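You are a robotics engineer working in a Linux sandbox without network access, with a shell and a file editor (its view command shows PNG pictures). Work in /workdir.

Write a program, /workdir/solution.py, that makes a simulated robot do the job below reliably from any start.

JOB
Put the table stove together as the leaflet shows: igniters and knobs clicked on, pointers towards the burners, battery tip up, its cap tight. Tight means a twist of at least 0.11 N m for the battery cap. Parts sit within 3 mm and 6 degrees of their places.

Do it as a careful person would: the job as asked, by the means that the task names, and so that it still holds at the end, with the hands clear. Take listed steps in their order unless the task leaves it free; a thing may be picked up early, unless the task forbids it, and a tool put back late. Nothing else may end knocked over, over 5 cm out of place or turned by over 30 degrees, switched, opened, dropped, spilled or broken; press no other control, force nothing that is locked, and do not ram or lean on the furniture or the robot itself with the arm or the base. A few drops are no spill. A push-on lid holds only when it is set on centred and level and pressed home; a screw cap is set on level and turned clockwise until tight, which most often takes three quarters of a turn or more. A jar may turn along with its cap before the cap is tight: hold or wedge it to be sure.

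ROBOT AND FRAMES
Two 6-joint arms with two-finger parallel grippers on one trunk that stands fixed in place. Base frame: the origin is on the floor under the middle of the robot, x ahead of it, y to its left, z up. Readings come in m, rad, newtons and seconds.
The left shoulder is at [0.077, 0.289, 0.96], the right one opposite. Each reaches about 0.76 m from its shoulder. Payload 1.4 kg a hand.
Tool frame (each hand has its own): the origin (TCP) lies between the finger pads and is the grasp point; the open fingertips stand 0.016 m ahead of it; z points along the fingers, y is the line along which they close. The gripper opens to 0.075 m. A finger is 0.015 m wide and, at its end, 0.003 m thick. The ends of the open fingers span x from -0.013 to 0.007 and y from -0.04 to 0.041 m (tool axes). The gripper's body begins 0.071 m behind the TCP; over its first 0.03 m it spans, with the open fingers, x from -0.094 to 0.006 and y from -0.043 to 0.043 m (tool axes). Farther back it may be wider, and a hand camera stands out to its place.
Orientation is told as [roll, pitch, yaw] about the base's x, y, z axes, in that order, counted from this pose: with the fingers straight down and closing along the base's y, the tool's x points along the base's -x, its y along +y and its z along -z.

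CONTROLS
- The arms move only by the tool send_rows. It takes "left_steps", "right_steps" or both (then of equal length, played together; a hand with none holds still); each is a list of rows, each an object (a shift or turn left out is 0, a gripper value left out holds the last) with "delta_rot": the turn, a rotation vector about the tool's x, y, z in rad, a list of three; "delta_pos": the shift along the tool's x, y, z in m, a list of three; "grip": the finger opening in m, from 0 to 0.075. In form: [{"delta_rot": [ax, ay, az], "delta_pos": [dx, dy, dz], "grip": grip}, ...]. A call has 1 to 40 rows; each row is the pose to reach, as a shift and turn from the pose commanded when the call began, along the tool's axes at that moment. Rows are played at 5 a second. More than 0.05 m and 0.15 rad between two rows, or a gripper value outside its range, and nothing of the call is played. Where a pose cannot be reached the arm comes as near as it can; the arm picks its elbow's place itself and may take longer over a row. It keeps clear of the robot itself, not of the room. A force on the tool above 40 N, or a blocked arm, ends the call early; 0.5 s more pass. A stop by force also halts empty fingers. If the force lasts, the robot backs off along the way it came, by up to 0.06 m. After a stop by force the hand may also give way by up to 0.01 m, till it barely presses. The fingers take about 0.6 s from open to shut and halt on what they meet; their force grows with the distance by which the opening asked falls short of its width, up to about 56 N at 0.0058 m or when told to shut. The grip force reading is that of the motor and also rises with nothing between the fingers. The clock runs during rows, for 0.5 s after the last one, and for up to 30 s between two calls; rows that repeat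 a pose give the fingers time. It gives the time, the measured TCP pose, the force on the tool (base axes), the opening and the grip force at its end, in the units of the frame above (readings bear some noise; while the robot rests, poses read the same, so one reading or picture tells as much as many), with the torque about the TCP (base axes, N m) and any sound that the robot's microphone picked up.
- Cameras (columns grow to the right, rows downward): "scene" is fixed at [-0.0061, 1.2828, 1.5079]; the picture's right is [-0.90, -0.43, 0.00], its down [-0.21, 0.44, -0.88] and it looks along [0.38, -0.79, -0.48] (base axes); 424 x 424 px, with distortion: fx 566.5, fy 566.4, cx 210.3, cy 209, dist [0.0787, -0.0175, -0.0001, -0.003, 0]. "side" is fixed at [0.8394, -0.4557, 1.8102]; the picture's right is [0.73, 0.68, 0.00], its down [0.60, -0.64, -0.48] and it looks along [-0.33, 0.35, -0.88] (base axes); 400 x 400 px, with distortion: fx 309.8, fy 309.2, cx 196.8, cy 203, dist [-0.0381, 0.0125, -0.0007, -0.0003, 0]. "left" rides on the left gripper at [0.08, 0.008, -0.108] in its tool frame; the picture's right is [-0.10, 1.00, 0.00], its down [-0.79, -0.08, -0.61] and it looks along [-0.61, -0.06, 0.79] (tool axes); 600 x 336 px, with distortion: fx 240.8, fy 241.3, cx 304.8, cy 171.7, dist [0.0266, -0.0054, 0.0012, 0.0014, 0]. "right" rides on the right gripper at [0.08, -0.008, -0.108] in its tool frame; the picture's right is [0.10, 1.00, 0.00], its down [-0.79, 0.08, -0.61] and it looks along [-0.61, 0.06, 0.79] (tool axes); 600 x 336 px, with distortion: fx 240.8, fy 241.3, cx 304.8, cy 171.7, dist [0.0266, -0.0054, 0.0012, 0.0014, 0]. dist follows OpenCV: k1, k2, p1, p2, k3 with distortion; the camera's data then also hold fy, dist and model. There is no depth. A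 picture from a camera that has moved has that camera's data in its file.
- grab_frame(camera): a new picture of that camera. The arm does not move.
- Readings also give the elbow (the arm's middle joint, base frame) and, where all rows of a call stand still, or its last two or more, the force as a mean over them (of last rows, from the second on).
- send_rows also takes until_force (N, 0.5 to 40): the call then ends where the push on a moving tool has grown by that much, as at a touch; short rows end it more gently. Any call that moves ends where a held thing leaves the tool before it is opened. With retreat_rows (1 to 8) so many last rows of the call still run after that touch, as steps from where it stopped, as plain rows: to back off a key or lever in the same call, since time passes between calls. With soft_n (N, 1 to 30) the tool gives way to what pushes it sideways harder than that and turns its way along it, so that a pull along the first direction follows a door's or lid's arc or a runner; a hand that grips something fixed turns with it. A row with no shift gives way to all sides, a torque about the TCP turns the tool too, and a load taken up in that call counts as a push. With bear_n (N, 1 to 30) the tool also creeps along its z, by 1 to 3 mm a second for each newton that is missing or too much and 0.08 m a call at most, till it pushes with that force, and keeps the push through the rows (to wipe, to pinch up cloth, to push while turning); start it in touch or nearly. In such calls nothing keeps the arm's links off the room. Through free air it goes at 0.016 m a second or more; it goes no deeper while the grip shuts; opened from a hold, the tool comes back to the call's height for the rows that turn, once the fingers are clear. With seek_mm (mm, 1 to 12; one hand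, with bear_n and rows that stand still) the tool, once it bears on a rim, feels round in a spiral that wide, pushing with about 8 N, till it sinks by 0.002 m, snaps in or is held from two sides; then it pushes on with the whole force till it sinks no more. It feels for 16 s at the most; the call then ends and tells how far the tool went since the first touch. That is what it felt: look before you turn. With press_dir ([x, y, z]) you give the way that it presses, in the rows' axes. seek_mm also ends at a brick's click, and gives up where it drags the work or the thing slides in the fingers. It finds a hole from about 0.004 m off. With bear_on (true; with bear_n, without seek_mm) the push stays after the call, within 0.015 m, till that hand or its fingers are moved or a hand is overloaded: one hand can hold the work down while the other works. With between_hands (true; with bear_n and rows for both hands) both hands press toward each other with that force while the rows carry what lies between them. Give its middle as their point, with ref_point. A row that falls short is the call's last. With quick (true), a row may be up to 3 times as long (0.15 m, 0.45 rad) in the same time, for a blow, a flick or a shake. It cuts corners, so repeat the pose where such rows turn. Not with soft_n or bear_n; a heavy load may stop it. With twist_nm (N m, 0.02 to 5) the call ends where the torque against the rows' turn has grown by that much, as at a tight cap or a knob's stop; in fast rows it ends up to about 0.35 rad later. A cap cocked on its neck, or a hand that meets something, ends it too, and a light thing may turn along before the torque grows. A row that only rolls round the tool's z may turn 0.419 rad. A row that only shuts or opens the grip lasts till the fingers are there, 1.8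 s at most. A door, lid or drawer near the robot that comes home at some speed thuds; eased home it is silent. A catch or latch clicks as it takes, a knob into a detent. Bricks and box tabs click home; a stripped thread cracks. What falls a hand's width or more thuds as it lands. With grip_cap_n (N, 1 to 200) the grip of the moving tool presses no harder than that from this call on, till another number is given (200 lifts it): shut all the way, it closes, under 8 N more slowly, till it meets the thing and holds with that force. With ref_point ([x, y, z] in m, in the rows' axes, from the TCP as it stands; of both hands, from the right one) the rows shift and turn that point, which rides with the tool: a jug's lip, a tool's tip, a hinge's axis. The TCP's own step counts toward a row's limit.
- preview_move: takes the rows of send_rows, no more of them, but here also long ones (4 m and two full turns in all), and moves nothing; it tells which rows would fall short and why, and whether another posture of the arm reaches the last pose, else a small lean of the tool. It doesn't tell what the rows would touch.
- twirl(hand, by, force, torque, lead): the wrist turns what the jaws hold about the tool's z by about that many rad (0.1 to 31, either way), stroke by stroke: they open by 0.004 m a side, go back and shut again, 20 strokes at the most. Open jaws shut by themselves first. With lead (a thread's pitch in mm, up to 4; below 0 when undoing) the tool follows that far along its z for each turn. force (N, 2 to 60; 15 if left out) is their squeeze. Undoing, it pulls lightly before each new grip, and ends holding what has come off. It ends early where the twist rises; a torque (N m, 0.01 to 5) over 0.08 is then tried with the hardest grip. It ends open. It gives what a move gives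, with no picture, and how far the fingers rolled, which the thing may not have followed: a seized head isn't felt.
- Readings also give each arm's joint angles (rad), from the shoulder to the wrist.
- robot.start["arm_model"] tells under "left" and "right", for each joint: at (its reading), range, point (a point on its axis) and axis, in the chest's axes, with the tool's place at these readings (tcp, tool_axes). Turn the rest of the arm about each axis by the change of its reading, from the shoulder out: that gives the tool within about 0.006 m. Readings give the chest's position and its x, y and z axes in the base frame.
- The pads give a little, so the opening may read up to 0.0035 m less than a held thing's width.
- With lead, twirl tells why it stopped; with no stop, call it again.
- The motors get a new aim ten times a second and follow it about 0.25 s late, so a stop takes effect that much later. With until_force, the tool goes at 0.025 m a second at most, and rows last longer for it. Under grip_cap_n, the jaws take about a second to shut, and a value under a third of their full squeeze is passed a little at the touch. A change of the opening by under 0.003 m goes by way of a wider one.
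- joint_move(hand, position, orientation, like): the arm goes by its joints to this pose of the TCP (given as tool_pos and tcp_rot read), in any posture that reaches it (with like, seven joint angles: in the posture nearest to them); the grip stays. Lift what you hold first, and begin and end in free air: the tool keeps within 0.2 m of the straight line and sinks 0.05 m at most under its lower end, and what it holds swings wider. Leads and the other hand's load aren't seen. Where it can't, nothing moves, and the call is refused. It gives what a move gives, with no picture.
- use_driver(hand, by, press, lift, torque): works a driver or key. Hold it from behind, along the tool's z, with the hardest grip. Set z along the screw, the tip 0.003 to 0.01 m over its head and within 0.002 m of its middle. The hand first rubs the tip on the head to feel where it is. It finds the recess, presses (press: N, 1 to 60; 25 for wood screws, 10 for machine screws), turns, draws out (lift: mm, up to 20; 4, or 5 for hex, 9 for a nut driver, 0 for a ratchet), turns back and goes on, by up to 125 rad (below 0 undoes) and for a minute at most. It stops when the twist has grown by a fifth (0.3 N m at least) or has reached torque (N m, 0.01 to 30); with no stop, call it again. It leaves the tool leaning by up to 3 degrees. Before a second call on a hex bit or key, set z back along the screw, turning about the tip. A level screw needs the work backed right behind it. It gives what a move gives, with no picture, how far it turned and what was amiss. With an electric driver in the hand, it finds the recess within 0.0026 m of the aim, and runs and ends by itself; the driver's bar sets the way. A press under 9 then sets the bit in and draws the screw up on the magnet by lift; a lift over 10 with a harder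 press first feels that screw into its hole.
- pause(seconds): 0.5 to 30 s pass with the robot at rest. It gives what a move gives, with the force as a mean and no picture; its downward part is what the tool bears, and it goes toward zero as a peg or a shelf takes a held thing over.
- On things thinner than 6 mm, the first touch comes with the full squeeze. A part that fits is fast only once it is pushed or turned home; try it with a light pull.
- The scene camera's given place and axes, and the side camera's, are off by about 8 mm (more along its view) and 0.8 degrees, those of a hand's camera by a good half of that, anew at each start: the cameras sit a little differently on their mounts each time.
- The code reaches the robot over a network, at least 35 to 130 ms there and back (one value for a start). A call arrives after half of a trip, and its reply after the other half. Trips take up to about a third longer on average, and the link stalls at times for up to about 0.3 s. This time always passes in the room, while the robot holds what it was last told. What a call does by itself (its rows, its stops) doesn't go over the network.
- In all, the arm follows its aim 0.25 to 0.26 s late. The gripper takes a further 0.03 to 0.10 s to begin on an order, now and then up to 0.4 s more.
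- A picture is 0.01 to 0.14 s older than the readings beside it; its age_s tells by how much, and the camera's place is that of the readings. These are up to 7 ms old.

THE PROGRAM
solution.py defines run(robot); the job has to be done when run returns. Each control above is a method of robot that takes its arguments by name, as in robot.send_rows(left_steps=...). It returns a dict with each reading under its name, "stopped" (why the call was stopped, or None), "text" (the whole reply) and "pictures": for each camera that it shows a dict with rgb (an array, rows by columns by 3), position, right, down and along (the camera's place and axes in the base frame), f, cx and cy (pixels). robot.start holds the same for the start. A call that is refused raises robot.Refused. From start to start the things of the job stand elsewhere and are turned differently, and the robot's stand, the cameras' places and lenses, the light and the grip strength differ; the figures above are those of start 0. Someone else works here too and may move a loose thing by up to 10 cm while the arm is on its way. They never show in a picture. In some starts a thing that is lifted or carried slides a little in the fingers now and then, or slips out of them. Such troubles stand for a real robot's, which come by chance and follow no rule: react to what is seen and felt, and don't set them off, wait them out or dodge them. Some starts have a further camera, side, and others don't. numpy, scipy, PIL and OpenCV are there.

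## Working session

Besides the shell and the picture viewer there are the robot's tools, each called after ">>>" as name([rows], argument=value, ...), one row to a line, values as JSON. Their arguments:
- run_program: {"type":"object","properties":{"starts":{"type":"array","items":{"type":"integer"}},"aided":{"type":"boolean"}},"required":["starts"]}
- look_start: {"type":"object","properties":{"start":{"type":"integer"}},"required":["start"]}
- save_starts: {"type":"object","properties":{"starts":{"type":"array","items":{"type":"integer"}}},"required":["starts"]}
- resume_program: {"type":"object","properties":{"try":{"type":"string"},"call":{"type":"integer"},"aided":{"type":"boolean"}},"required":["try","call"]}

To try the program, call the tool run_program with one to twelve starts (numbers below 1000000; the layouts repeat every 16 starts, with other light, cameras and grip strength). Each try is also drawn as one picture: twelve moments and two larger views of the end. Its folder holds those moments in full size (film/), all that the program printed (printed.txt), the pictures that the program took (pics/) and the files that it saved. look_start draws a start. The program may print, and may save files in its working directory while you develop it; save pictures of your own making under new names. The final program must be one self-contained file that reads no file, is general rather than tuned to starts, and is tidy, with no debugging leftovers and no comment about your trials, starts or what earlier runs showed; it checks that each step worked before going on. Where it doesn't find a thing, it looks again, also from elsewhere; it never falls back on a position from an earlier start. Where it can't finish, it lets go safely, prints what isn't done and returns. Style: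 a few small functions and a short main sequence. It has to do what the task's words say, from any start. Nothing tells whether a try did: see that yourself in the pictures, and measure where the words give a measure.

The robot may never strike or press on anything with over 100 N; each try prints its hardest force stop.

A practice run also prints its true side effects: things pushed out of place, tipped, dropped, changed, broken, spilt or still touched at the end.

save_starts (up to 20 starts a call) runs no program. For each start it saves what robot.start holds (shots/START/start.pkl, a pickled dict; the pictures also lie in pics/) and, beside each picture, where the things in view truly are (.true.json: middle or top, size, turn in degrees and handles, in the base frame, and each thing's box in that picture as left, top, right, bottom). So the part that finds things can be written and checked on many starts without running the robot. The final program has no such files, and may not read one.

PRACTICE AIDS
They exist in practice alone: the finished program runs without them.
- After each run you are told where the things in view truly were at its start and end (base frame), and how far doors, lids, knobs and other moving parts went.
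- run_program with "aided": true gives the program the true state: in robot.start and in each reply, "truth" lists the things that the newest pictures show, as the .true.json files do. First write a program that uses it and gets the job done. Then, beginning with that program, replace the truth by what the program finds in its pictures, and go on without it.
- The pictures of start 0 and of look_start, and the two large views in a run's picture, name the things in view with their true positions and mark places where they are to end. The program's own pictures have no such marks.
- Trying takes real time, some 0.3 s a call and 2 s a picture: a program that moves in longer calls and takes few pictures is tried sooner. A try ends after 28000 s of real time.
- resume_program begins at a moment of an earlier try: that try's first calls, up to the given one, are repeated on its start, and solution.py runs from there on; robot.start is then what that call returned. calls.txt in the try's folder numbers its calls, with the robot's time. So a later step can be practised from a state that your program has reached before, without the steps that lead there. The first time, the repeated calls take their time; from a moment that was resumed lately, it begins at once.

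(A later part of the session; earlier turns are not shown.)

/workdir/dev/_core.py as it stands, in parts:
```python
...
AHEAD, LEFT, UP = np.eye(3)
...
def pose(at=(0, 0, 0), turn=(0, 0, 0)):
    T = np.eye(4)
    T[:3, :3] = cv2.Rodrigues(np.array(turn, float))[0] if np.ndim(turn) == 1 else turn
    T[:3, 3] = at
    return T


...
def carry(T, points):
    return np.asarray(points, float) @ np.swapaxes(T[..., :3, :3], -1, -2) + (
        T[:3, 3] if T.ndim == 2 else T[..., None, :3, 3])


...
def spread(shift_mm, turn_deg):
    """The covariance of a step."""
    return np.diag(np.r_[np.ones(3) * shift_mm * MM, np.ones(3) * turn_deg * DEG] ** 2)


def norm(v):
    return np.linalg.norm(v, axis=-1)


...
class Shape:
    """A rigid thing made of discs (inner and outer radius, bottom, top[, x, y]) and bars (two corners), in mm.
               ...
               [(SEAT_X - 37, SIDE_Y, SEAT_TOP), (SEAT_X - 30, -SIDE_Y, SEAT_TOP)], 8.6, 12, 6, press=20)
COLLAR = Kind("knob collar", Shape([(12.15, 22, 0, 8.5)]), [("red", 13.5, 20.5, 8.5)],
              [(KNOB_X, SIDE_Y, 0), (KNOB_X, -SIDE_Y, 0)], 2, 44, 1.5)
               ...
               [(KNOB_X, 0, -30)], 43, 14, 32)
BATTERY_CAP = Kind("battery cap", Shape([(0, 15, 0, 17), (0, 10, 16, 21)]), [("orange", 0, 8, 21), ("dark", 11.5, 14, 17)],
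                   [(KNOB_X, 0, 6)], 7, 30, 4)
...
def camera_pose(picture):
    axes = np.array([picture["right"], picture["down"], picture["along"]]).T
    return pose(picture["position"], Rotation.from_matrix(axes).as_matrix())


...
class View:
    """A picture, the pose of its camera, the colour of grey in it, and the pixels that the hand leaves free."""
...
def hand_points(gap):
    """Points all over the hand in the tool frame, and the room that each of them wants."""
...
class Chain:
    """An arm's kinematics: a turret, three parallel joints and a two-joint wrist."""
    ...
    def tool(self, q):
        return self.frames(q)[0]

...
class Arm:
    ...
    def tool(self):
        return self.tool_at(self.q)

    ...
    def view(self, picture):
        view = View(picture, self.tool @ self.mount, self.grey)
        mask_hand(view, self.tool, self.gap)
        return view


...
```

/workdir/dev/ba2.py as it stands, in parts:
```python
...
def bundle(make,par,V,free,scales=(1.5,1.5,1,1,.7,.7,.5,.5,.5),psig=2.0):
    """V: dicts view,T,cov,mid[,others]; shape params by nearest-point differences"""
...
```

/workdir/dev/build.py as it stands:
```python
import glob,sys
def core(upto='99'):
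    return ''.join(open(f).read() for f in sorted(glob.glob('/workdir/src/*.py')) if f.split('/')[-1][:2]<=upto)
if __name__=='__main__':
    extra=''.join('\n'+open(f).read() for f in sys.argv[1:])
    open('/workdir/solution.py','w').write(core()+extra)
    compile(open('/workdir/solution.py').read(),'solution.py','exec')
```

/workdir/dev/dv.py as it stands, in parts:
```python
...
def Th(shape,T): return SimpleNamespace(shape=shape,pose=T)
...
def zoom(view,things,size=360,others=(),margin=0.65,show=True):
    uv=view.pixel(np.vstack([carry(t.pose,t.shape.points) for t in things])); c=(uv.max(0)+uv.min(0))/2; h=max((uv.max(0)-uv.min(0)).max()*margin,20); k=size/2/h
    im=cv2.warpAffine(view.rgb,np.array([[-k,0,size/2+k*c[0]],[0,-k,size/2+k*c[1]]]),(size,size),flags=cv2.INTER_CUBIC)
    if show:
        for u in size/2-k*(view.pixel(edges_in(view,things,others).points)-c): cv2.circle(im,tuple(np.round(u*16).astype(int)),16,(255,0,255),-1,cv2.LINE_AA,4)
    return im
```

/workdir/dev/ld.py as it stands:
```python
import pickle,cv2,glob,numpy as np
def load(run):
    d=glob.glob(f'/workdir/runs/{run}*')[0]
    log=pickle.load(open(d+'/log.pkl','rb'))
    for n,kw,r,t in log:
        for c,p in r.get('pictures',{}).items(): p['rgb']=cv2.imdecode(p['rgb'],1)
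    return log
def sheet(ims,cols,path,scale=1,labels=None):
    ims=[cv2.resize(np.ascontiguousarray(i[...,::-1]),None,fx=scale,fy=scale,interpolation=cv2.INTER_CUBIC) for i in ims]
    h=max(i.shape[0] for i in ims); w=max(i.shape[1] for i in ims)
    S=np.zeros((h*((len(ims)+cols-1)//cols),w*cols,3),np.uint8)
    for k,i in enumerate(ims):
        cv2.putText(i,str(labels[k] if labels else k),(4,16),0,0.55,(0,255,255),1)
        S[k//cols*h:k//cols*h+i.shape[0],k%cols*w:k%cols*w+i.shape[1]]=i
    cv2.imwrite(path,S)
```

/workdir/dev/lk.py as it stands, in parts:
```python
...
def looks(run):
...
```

View /workdir/v/a.png

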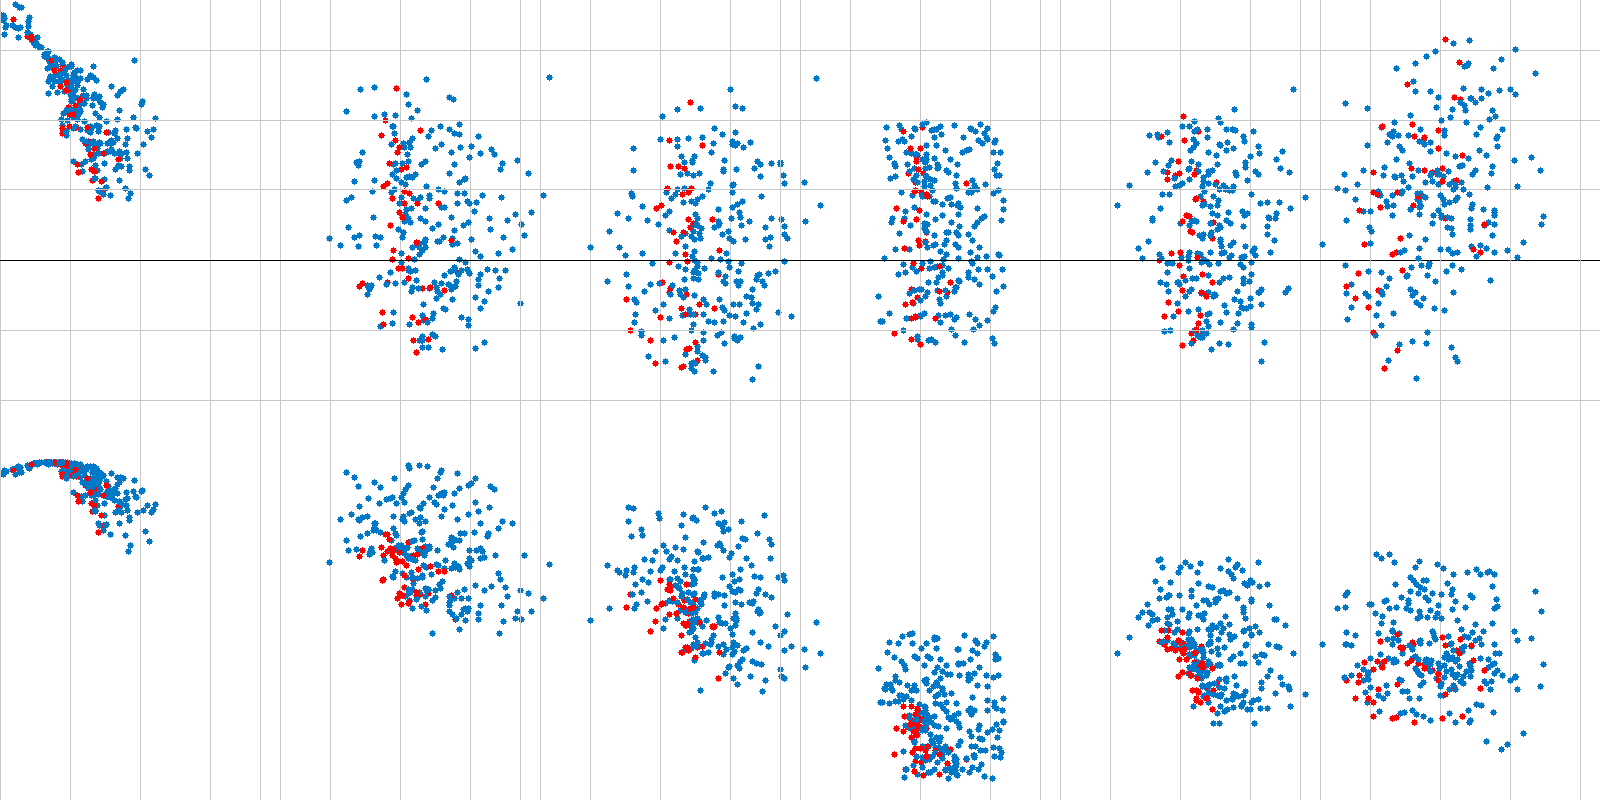

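```bash
cd /workdir; cat > /tmp/a.py <<'E'
import sys; sys.path.insert(0,'/workdir/dev')
from dv import *
import re,collections
out,body,_=pickle.load(open(f'runs/010_start100/rep.pkl','rb')); st=pickle.load(open('shots/4/start.pkl','rb')); C={s:Chain(st,s) for s in('left','right')}
TT=[];Y=[]
for s,q0,q,r in body:
    m=re.search(r'\(row (\d+): ([^;]*)',r['text']); k=int(m[1]) if m else 21
    for t,y in ((k-1,0),(k,1)):
        if t<=20: TT.append(C[s].tool(q0+(q-q0)*t/20)); Y.append(y)
TT=np.array(TT);Y=np.array(Y)>0; res=[]
for a in np.arange(-0.06,0.01,0.01):
 for b in np.arange(-0.14,-0.02,0.01):
  p=carry(TT,[[a,0,b]])[:,0]
  for x0 in np.arange(0.0,0.2,0.02):
    for z0 in np.arange(0.84,1.0,0.01):
      d=np.hypot(np.maximum(p[:,0]-x0,0),np.maximum(p[:,2]-z0,0)); R=d[Y].max(); res.append(((d[~Y]<R).sum(),a,b,x0,z0,R,d[~Y].min()))
print(np.array(sorted(res)[:8]).round(3).tolist())
E
python /tmp/a.py
```

```text
[[58.0, -0.03, -0.1, 0.18, 0.92, 0.062, 0.019], [59.0, -0.03, -0.11, 0.18, 0.93, 0.062, 0.016], [60.0, -0.02, -0.12, 0.18, 0.94, 0.061, 0.003], [60.0, -0.02, -0.11, 0.18, 0.93, 0.061, 0.006], [60.0, -0.01, -0.1, 0.18, 0.93, 0.052, 0.0], [62.0, -0.05, -0.11, 0.18, 0.92, 0.076, 0.037], [62.0, -0.05, -0.1, 0.18, 0.91, 0.077, 0.038], [62.0, -0.04, -0.11, 0.16, 0.91, 0.091, 0.049]]
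```

```bash
cd /workdir; cat >> /tmp/a.py <<'E'
X=carry(TT,hand_points(0.075)[0]); res=[]
for x0 in np.arange(0.0,0.2,0.01):
    for z0 in np.arange(0.80,1.0,0.01):
        d=np.hypot(np.maximum(X[...,0]-x0,0),np.maximum(X[...,2]-z0,0)).min(1); R=d[Y].max(); res.append(((d[~Y]<R).sum(),x0,z0,R,*np.percentile(d[Y],[0,50,90]),d[~Y].min()))
print(*np.array(sorted(res)[:6]).round(3).tolist(),sep='\n')
E
python /tmp/a.py | tail -6
```

```text
[0.0, 0.17, 0.89, 0.0, 0.0, 0.0, 0.0, 0.0]
[0.0, 0.17, 0.9, 0.0, 0.0, 0.0, 0.0, 0.0]
[0.0, 0.17, 0.91, 0.0, 0.0, 0.0, 0.0, 0.0]
[0.0, 0.17, 0.92, 0.0, 0.0, 0.0, 0.0, 0.0]
[0.0, 0.17, 0.93, 0.0, 0.0, 0.0, 0.0, 0.0]
[0.0, 0.17, 0.94, 0.0, 0.0, 0.0, 0.0, 0.0]
```

View /workdir/start0/pics/000_scene.png

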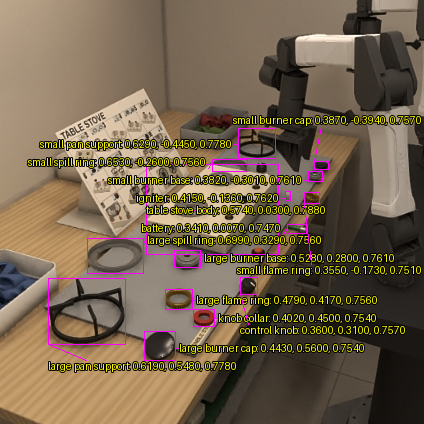

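```bash
cd /workdir; sed -i 's/res.append(((d\[~Y\]<R).sum(),x0,z0,R,\*np/res.append(((d[~Y]<=R).sum(),x0,z0,R,*np/' /tmp/a.py; python /tmp/a.py | tail -6; python - <<'E'
import sys; sys.path.insert(0,'/workdir/dev')
from dv import *
ims=[];lab=[]
for n in range(16):
    st=pickle.load(open(f'shots/{n}/start.pkl','rb')); p=st['pictures']['scene']; v=View(p,camera_pose(p)); im=p['rgb'].copy()
    ims.append(im[60:380,:400]); lab.append(n)
sheet(ims,4,'v/a.png',1,lab)
E
```

```text
[34.0, 0.16, 0.85, 0.011, 0.0, 0.0, 0.006, 0.0]
[37.0, 0.15, 0.84, 0.023, 0.0, 0.01, 0.018, 0.006]
[41.0, 0.17, 0.86, 0.001, 0.0, 0.0, 0.0, 0.0]
[46.0, 0.14, 0.84, 0.033, 0.0, 0.019, 0.025, 0.006]
[46.0, 0.15, 0.83, 0.029, 0.0, 0.013, 0.025, 0.011]
[47.0, 0.14, 0.83, 0.037, 0.006, 0.021, 0.03, 0.016]
```

View /workdir/v/a.png

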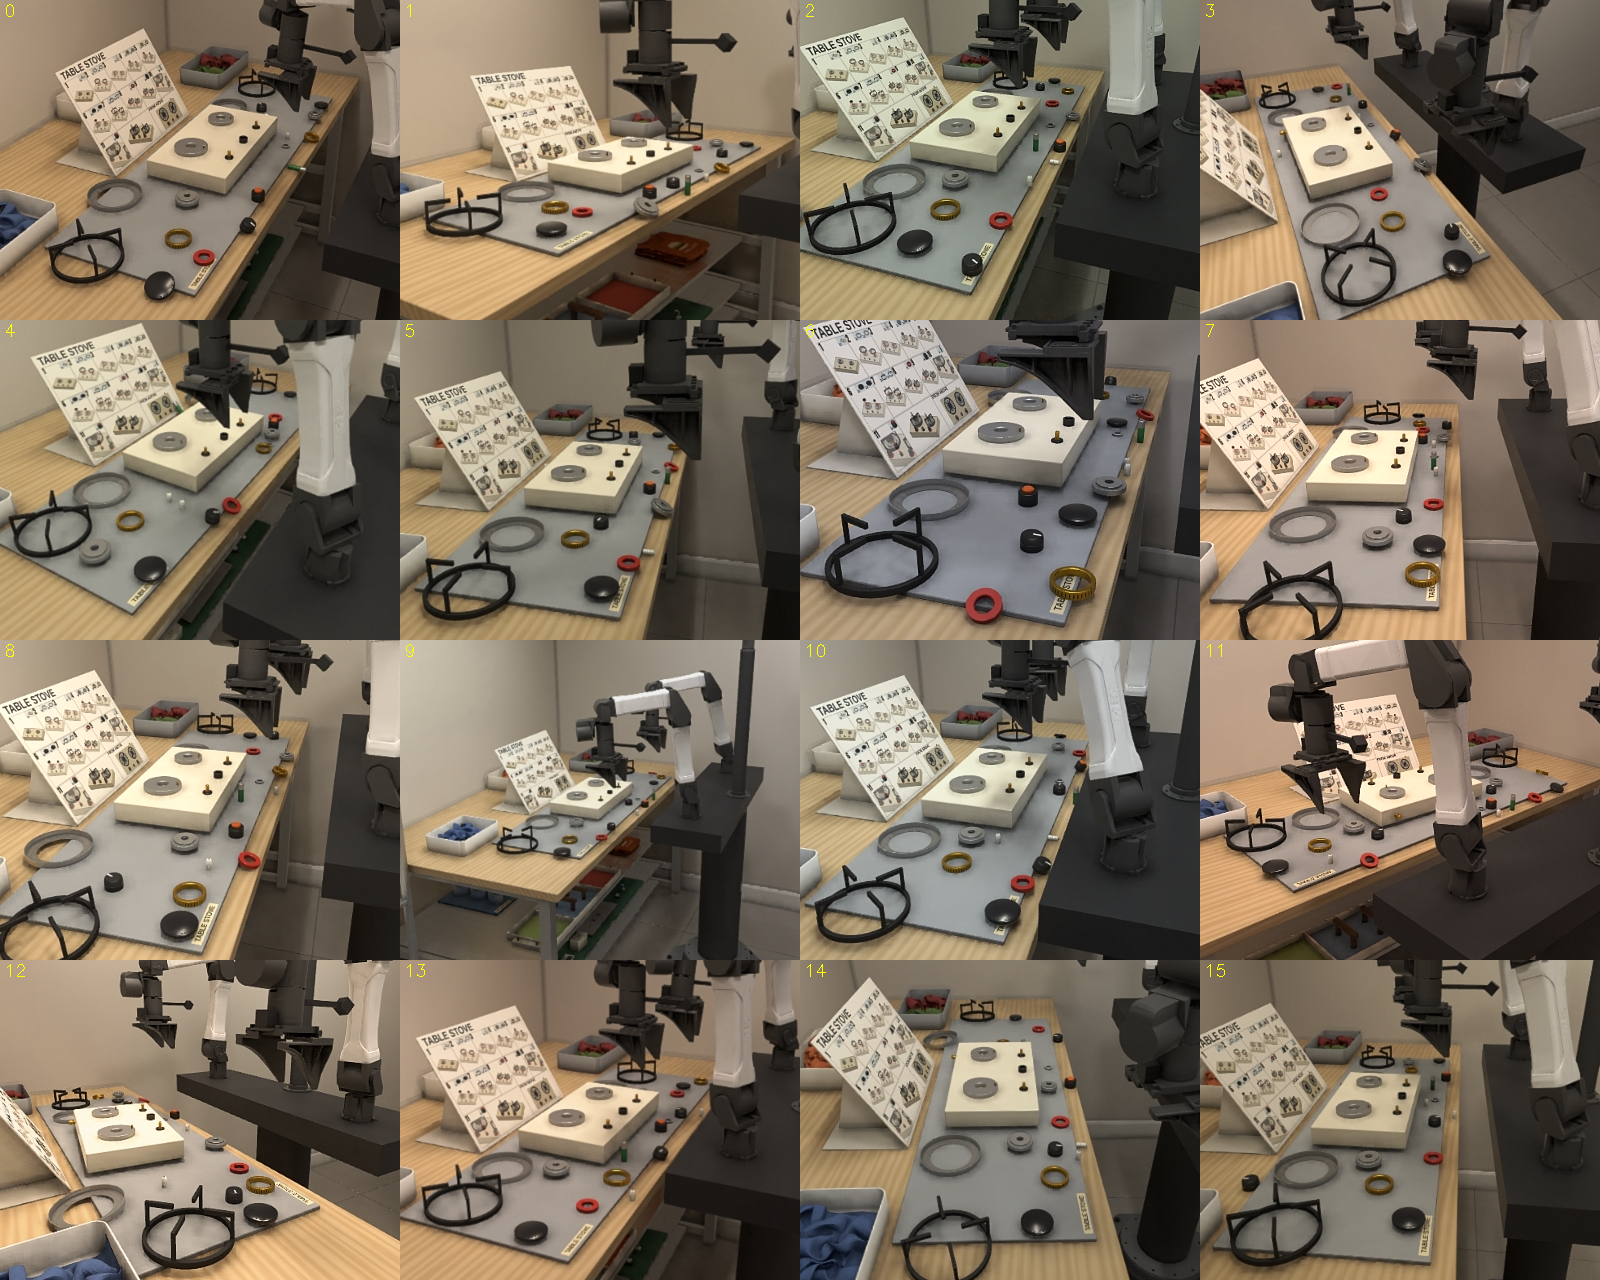

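```bash
cd /workdir; python - <<'E'
import sys; sys.path.insert(0,'/workdir/dev')
from lk import *
from ba2 import bundle
# shapes from close views
def views(spec,name,cov):
    V=[]
    for run,ks in spec:
        A=looks(run)
        for k in ks:
            if k not in A: continue
            L=A[k]; T=min([T for a,T in L.things if a==name],key=lambda T:norm(T[:3,3]-L.view.tool[:3,3]))
            V.append(dict(view=L.view,T=T.copy(),cov=cov,mid=np.array([0,0,0.01])))
    return V
V=views([('009_start95',(90,92,94,97,102,104,108,113,115,117))],'battery cap',spread(2,1))
for v in V: v['T']=pose(-UP*0.005)@v['T']
mk=lambda p:Shape([(0,p['r'],0,p['h']),(0,p['rb'],p['h']-1,p['t'])])
p=bundle(mk,dict(r=16.5,h=20,rb=10,t=25),V,['h','rb','t'],scales=(2.5,2.5,1.5,1.5,1,1,.7,.7,.5,.5,.5)); print([ (v['T'][2,3]*1e3).round(1) for v in V])
ims=[zoom(v['view'],[Th(mk(p),v['T'])],266) for v in V[:6]]
V=views([('009_start79',(99,101,103,107,111,113,118))],'knob',spread(2,1))
mk=lambda p:Shape([(0,p['r'],0,p['h']),(0,p['rb'],10,p['t'])],dark=True)
p=bundle(mk,dict(r=17,h=19.5,rb=15,t=22),V,['h','rb','t']); print([ (v['T'][2,3]*1e3).round(1) for v in V])
ims+=[zoom(v['view'],[Th(mk(p),v['T'])],266) for v in V[:6]]
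V=views([('009_start79',(57,59,61,64,65,66,67,70,72))],'knob collar',spread(2,1))
mk=lambda p:Shape([(p['ri'],p['r'],0,p['h']),(p['ri'],p['ri']+0.6,p['h']-1,p['t'])])
p=bundle(mk,dict(r=22,h=5.5,ri=12.1,t=7.5),V,['h','ri','t']); print([ (v['T'][2,3]*1e3).round(1) for v in V])
ims+=[zoom(v['view'],[Th(mk(p),v['T'])],266) for v in V[:6]]
sheet(ims,6,'v/a.png')
print([(t['name'],t.get('size')) for t in json.load(open(glob.glob('shots/15/pics/*scene.true.json')[0]))['things']] if 0 else open(glob.glob('shots/15/pics/*scene.true.json')[0]).read().replace(' ','').replace('\n','')[:2600])
E
```

```text
{'h': 21.35, 'rb': 9.86, 't': 27.3} q 0.804 n 10
[np.float64(749.4), np.float64(750.4), np.float64(749.9), np.float64(749.8), np.float64(777.1), np.float64(832.6), np.float64(819.5), np.float64(811.9), np.float64(811.8), np.float64(810.6)]
{'h': 21.46, 'rb': 16.15, 't': 22.49} q 0.743 n 7
[np.float64(742.0), np.float64(742.1), np.float64(742.8), np.float64(745.1), np.float64(770.2), np.float64(844.2), np.float64(827.6)]
{'h': 7.81, 'ri': 12.26, 't': 7.4} q 0.689 n 6
[np.float64(750.0), np.float64(749.9), np.float64(752.7), np.float64(750.9), np.float64(777.5), np.float64(827.6)]
{"time_s":0.0,"things":[{"name":"tablestovebody","centre":[0.474,-0.07,0.788],"size":[0.38,0.238,0.076],"yaw":-90.0,"tilt":0,"foot_top_z":[0.75,0.826],"box":[111,172,221,249]},{"name":"largespillring","centre":[0.553,0.22,0.756],"size":[0.132,0.132,0.013],"yaw":-90.0,"tilt":0,"foot_top_z":[0.75,0.763],"box":[73,250,138,290]},{"name":"largeburnerbase","centre":[0.428,0.18,0.761],"size":[0.058,0.058,0.022],"yaw":-90.0,"tilt":0,"foot_top_z":[0.75,0.772],"box":[155,251,182,268]},{"name":"largeflamering","centre":[0.39,0.26,0.756],"size":[0.058,0.058,0.012],"yaw":-63.0,"tilt":0,"foot_top_z":[0.75,0.762],"box":[165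,274,194,295]},{"name":"largeburnercap","centre":[0.319,0.362,0.757],"size":[0.06,0.06,0.014],"yaw":129.0,"tilt":0,"foot_top_z":[0.75,0.764],"box":[192,307,226,332]},{"name":"largepansupport","centre":[0.536,0.413,0.778],"size":[0.147,0.147,0.056],"yaw":157.0,"tilt":0,"foot_top_z":[0.75,0.806],"box":[25,283,123,367]},{"name":"knobcollar","centre":[0.289,0.145,0.754],"size":[0.044,0.044,0.009],"yaw":38.0,"tilt":0,"foot_top_z":[0.75,0.759],"box":[223,252,243,265]},{"name":"smallspillring","centre":[0.53,-0.333,0.756],"size":[0.116,0.116,0.013],"yaw":92.0,"tilt":0,"foot_top_z":[0.75,0.763],"box":[160,171,184,174]},{"name":"smallburnerbase","centre":[0.421,-0.512,0.761],"size":[0.044,0.044,0.022],"yaw":111.0,"tilt":0,"foot_top_z":[0.75,0.772],"box":[203,157,214,166]},{"name":"smallflamering","centre":[0.403,-0.437,0.756],"size":[0.044,0.044,0.012],"yaw":136.0,"tilt":0,"foot_top_z":[0.75,0.762],"box":[205,166,218,174]},{"name":"smallburnercap","centre":[0.311,-0.548,0.757],"size":[0.046,0.046,0.014],"yaw":-154.0,"tilt":0,"foot_top_z":[0.75,0.764],"box":[233,157,246,164]},{"name":"smallpansupport","centre":[0.538,-0.515,0.778],"size":[0.131,0.131,0.056],"yaw":-90.0,"tilt":0,"foot_top_z":[0.75,0.806],"box":[159,144,195,169]},{"name":"knobcollar","centre":[0.4,-0.325,0.754],"size":[0.044,0.044,0.009],"yaw":76.0,"tilt":0,"foot_top_z":[0.75,0.759]},{"name":"battery","centre":[0.318,-0.276,0.775],"size":[0.014,0.014,0.05],"yaw":60.0,"tilt":0,"foot_top_z":[0.75,0.8],"box":[230,174,235,191]},{"name":"igniter","centre":[0.328,-0.147,0.762],"size":[0.012,0.012,0.025],"yaw":-56.0,"tilt":0,"foot_top_z":[0.75,0.775],"box":[224,198,228,207]},{"name":"controlknob","centre":[0.651,0.273,0.751],"size":[0.034,0.034,0.022],"yaw":-85.0,"tilt":0,"foot_top_z":[0.74,0.762],"box":[41,274,60,292]}]}
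```

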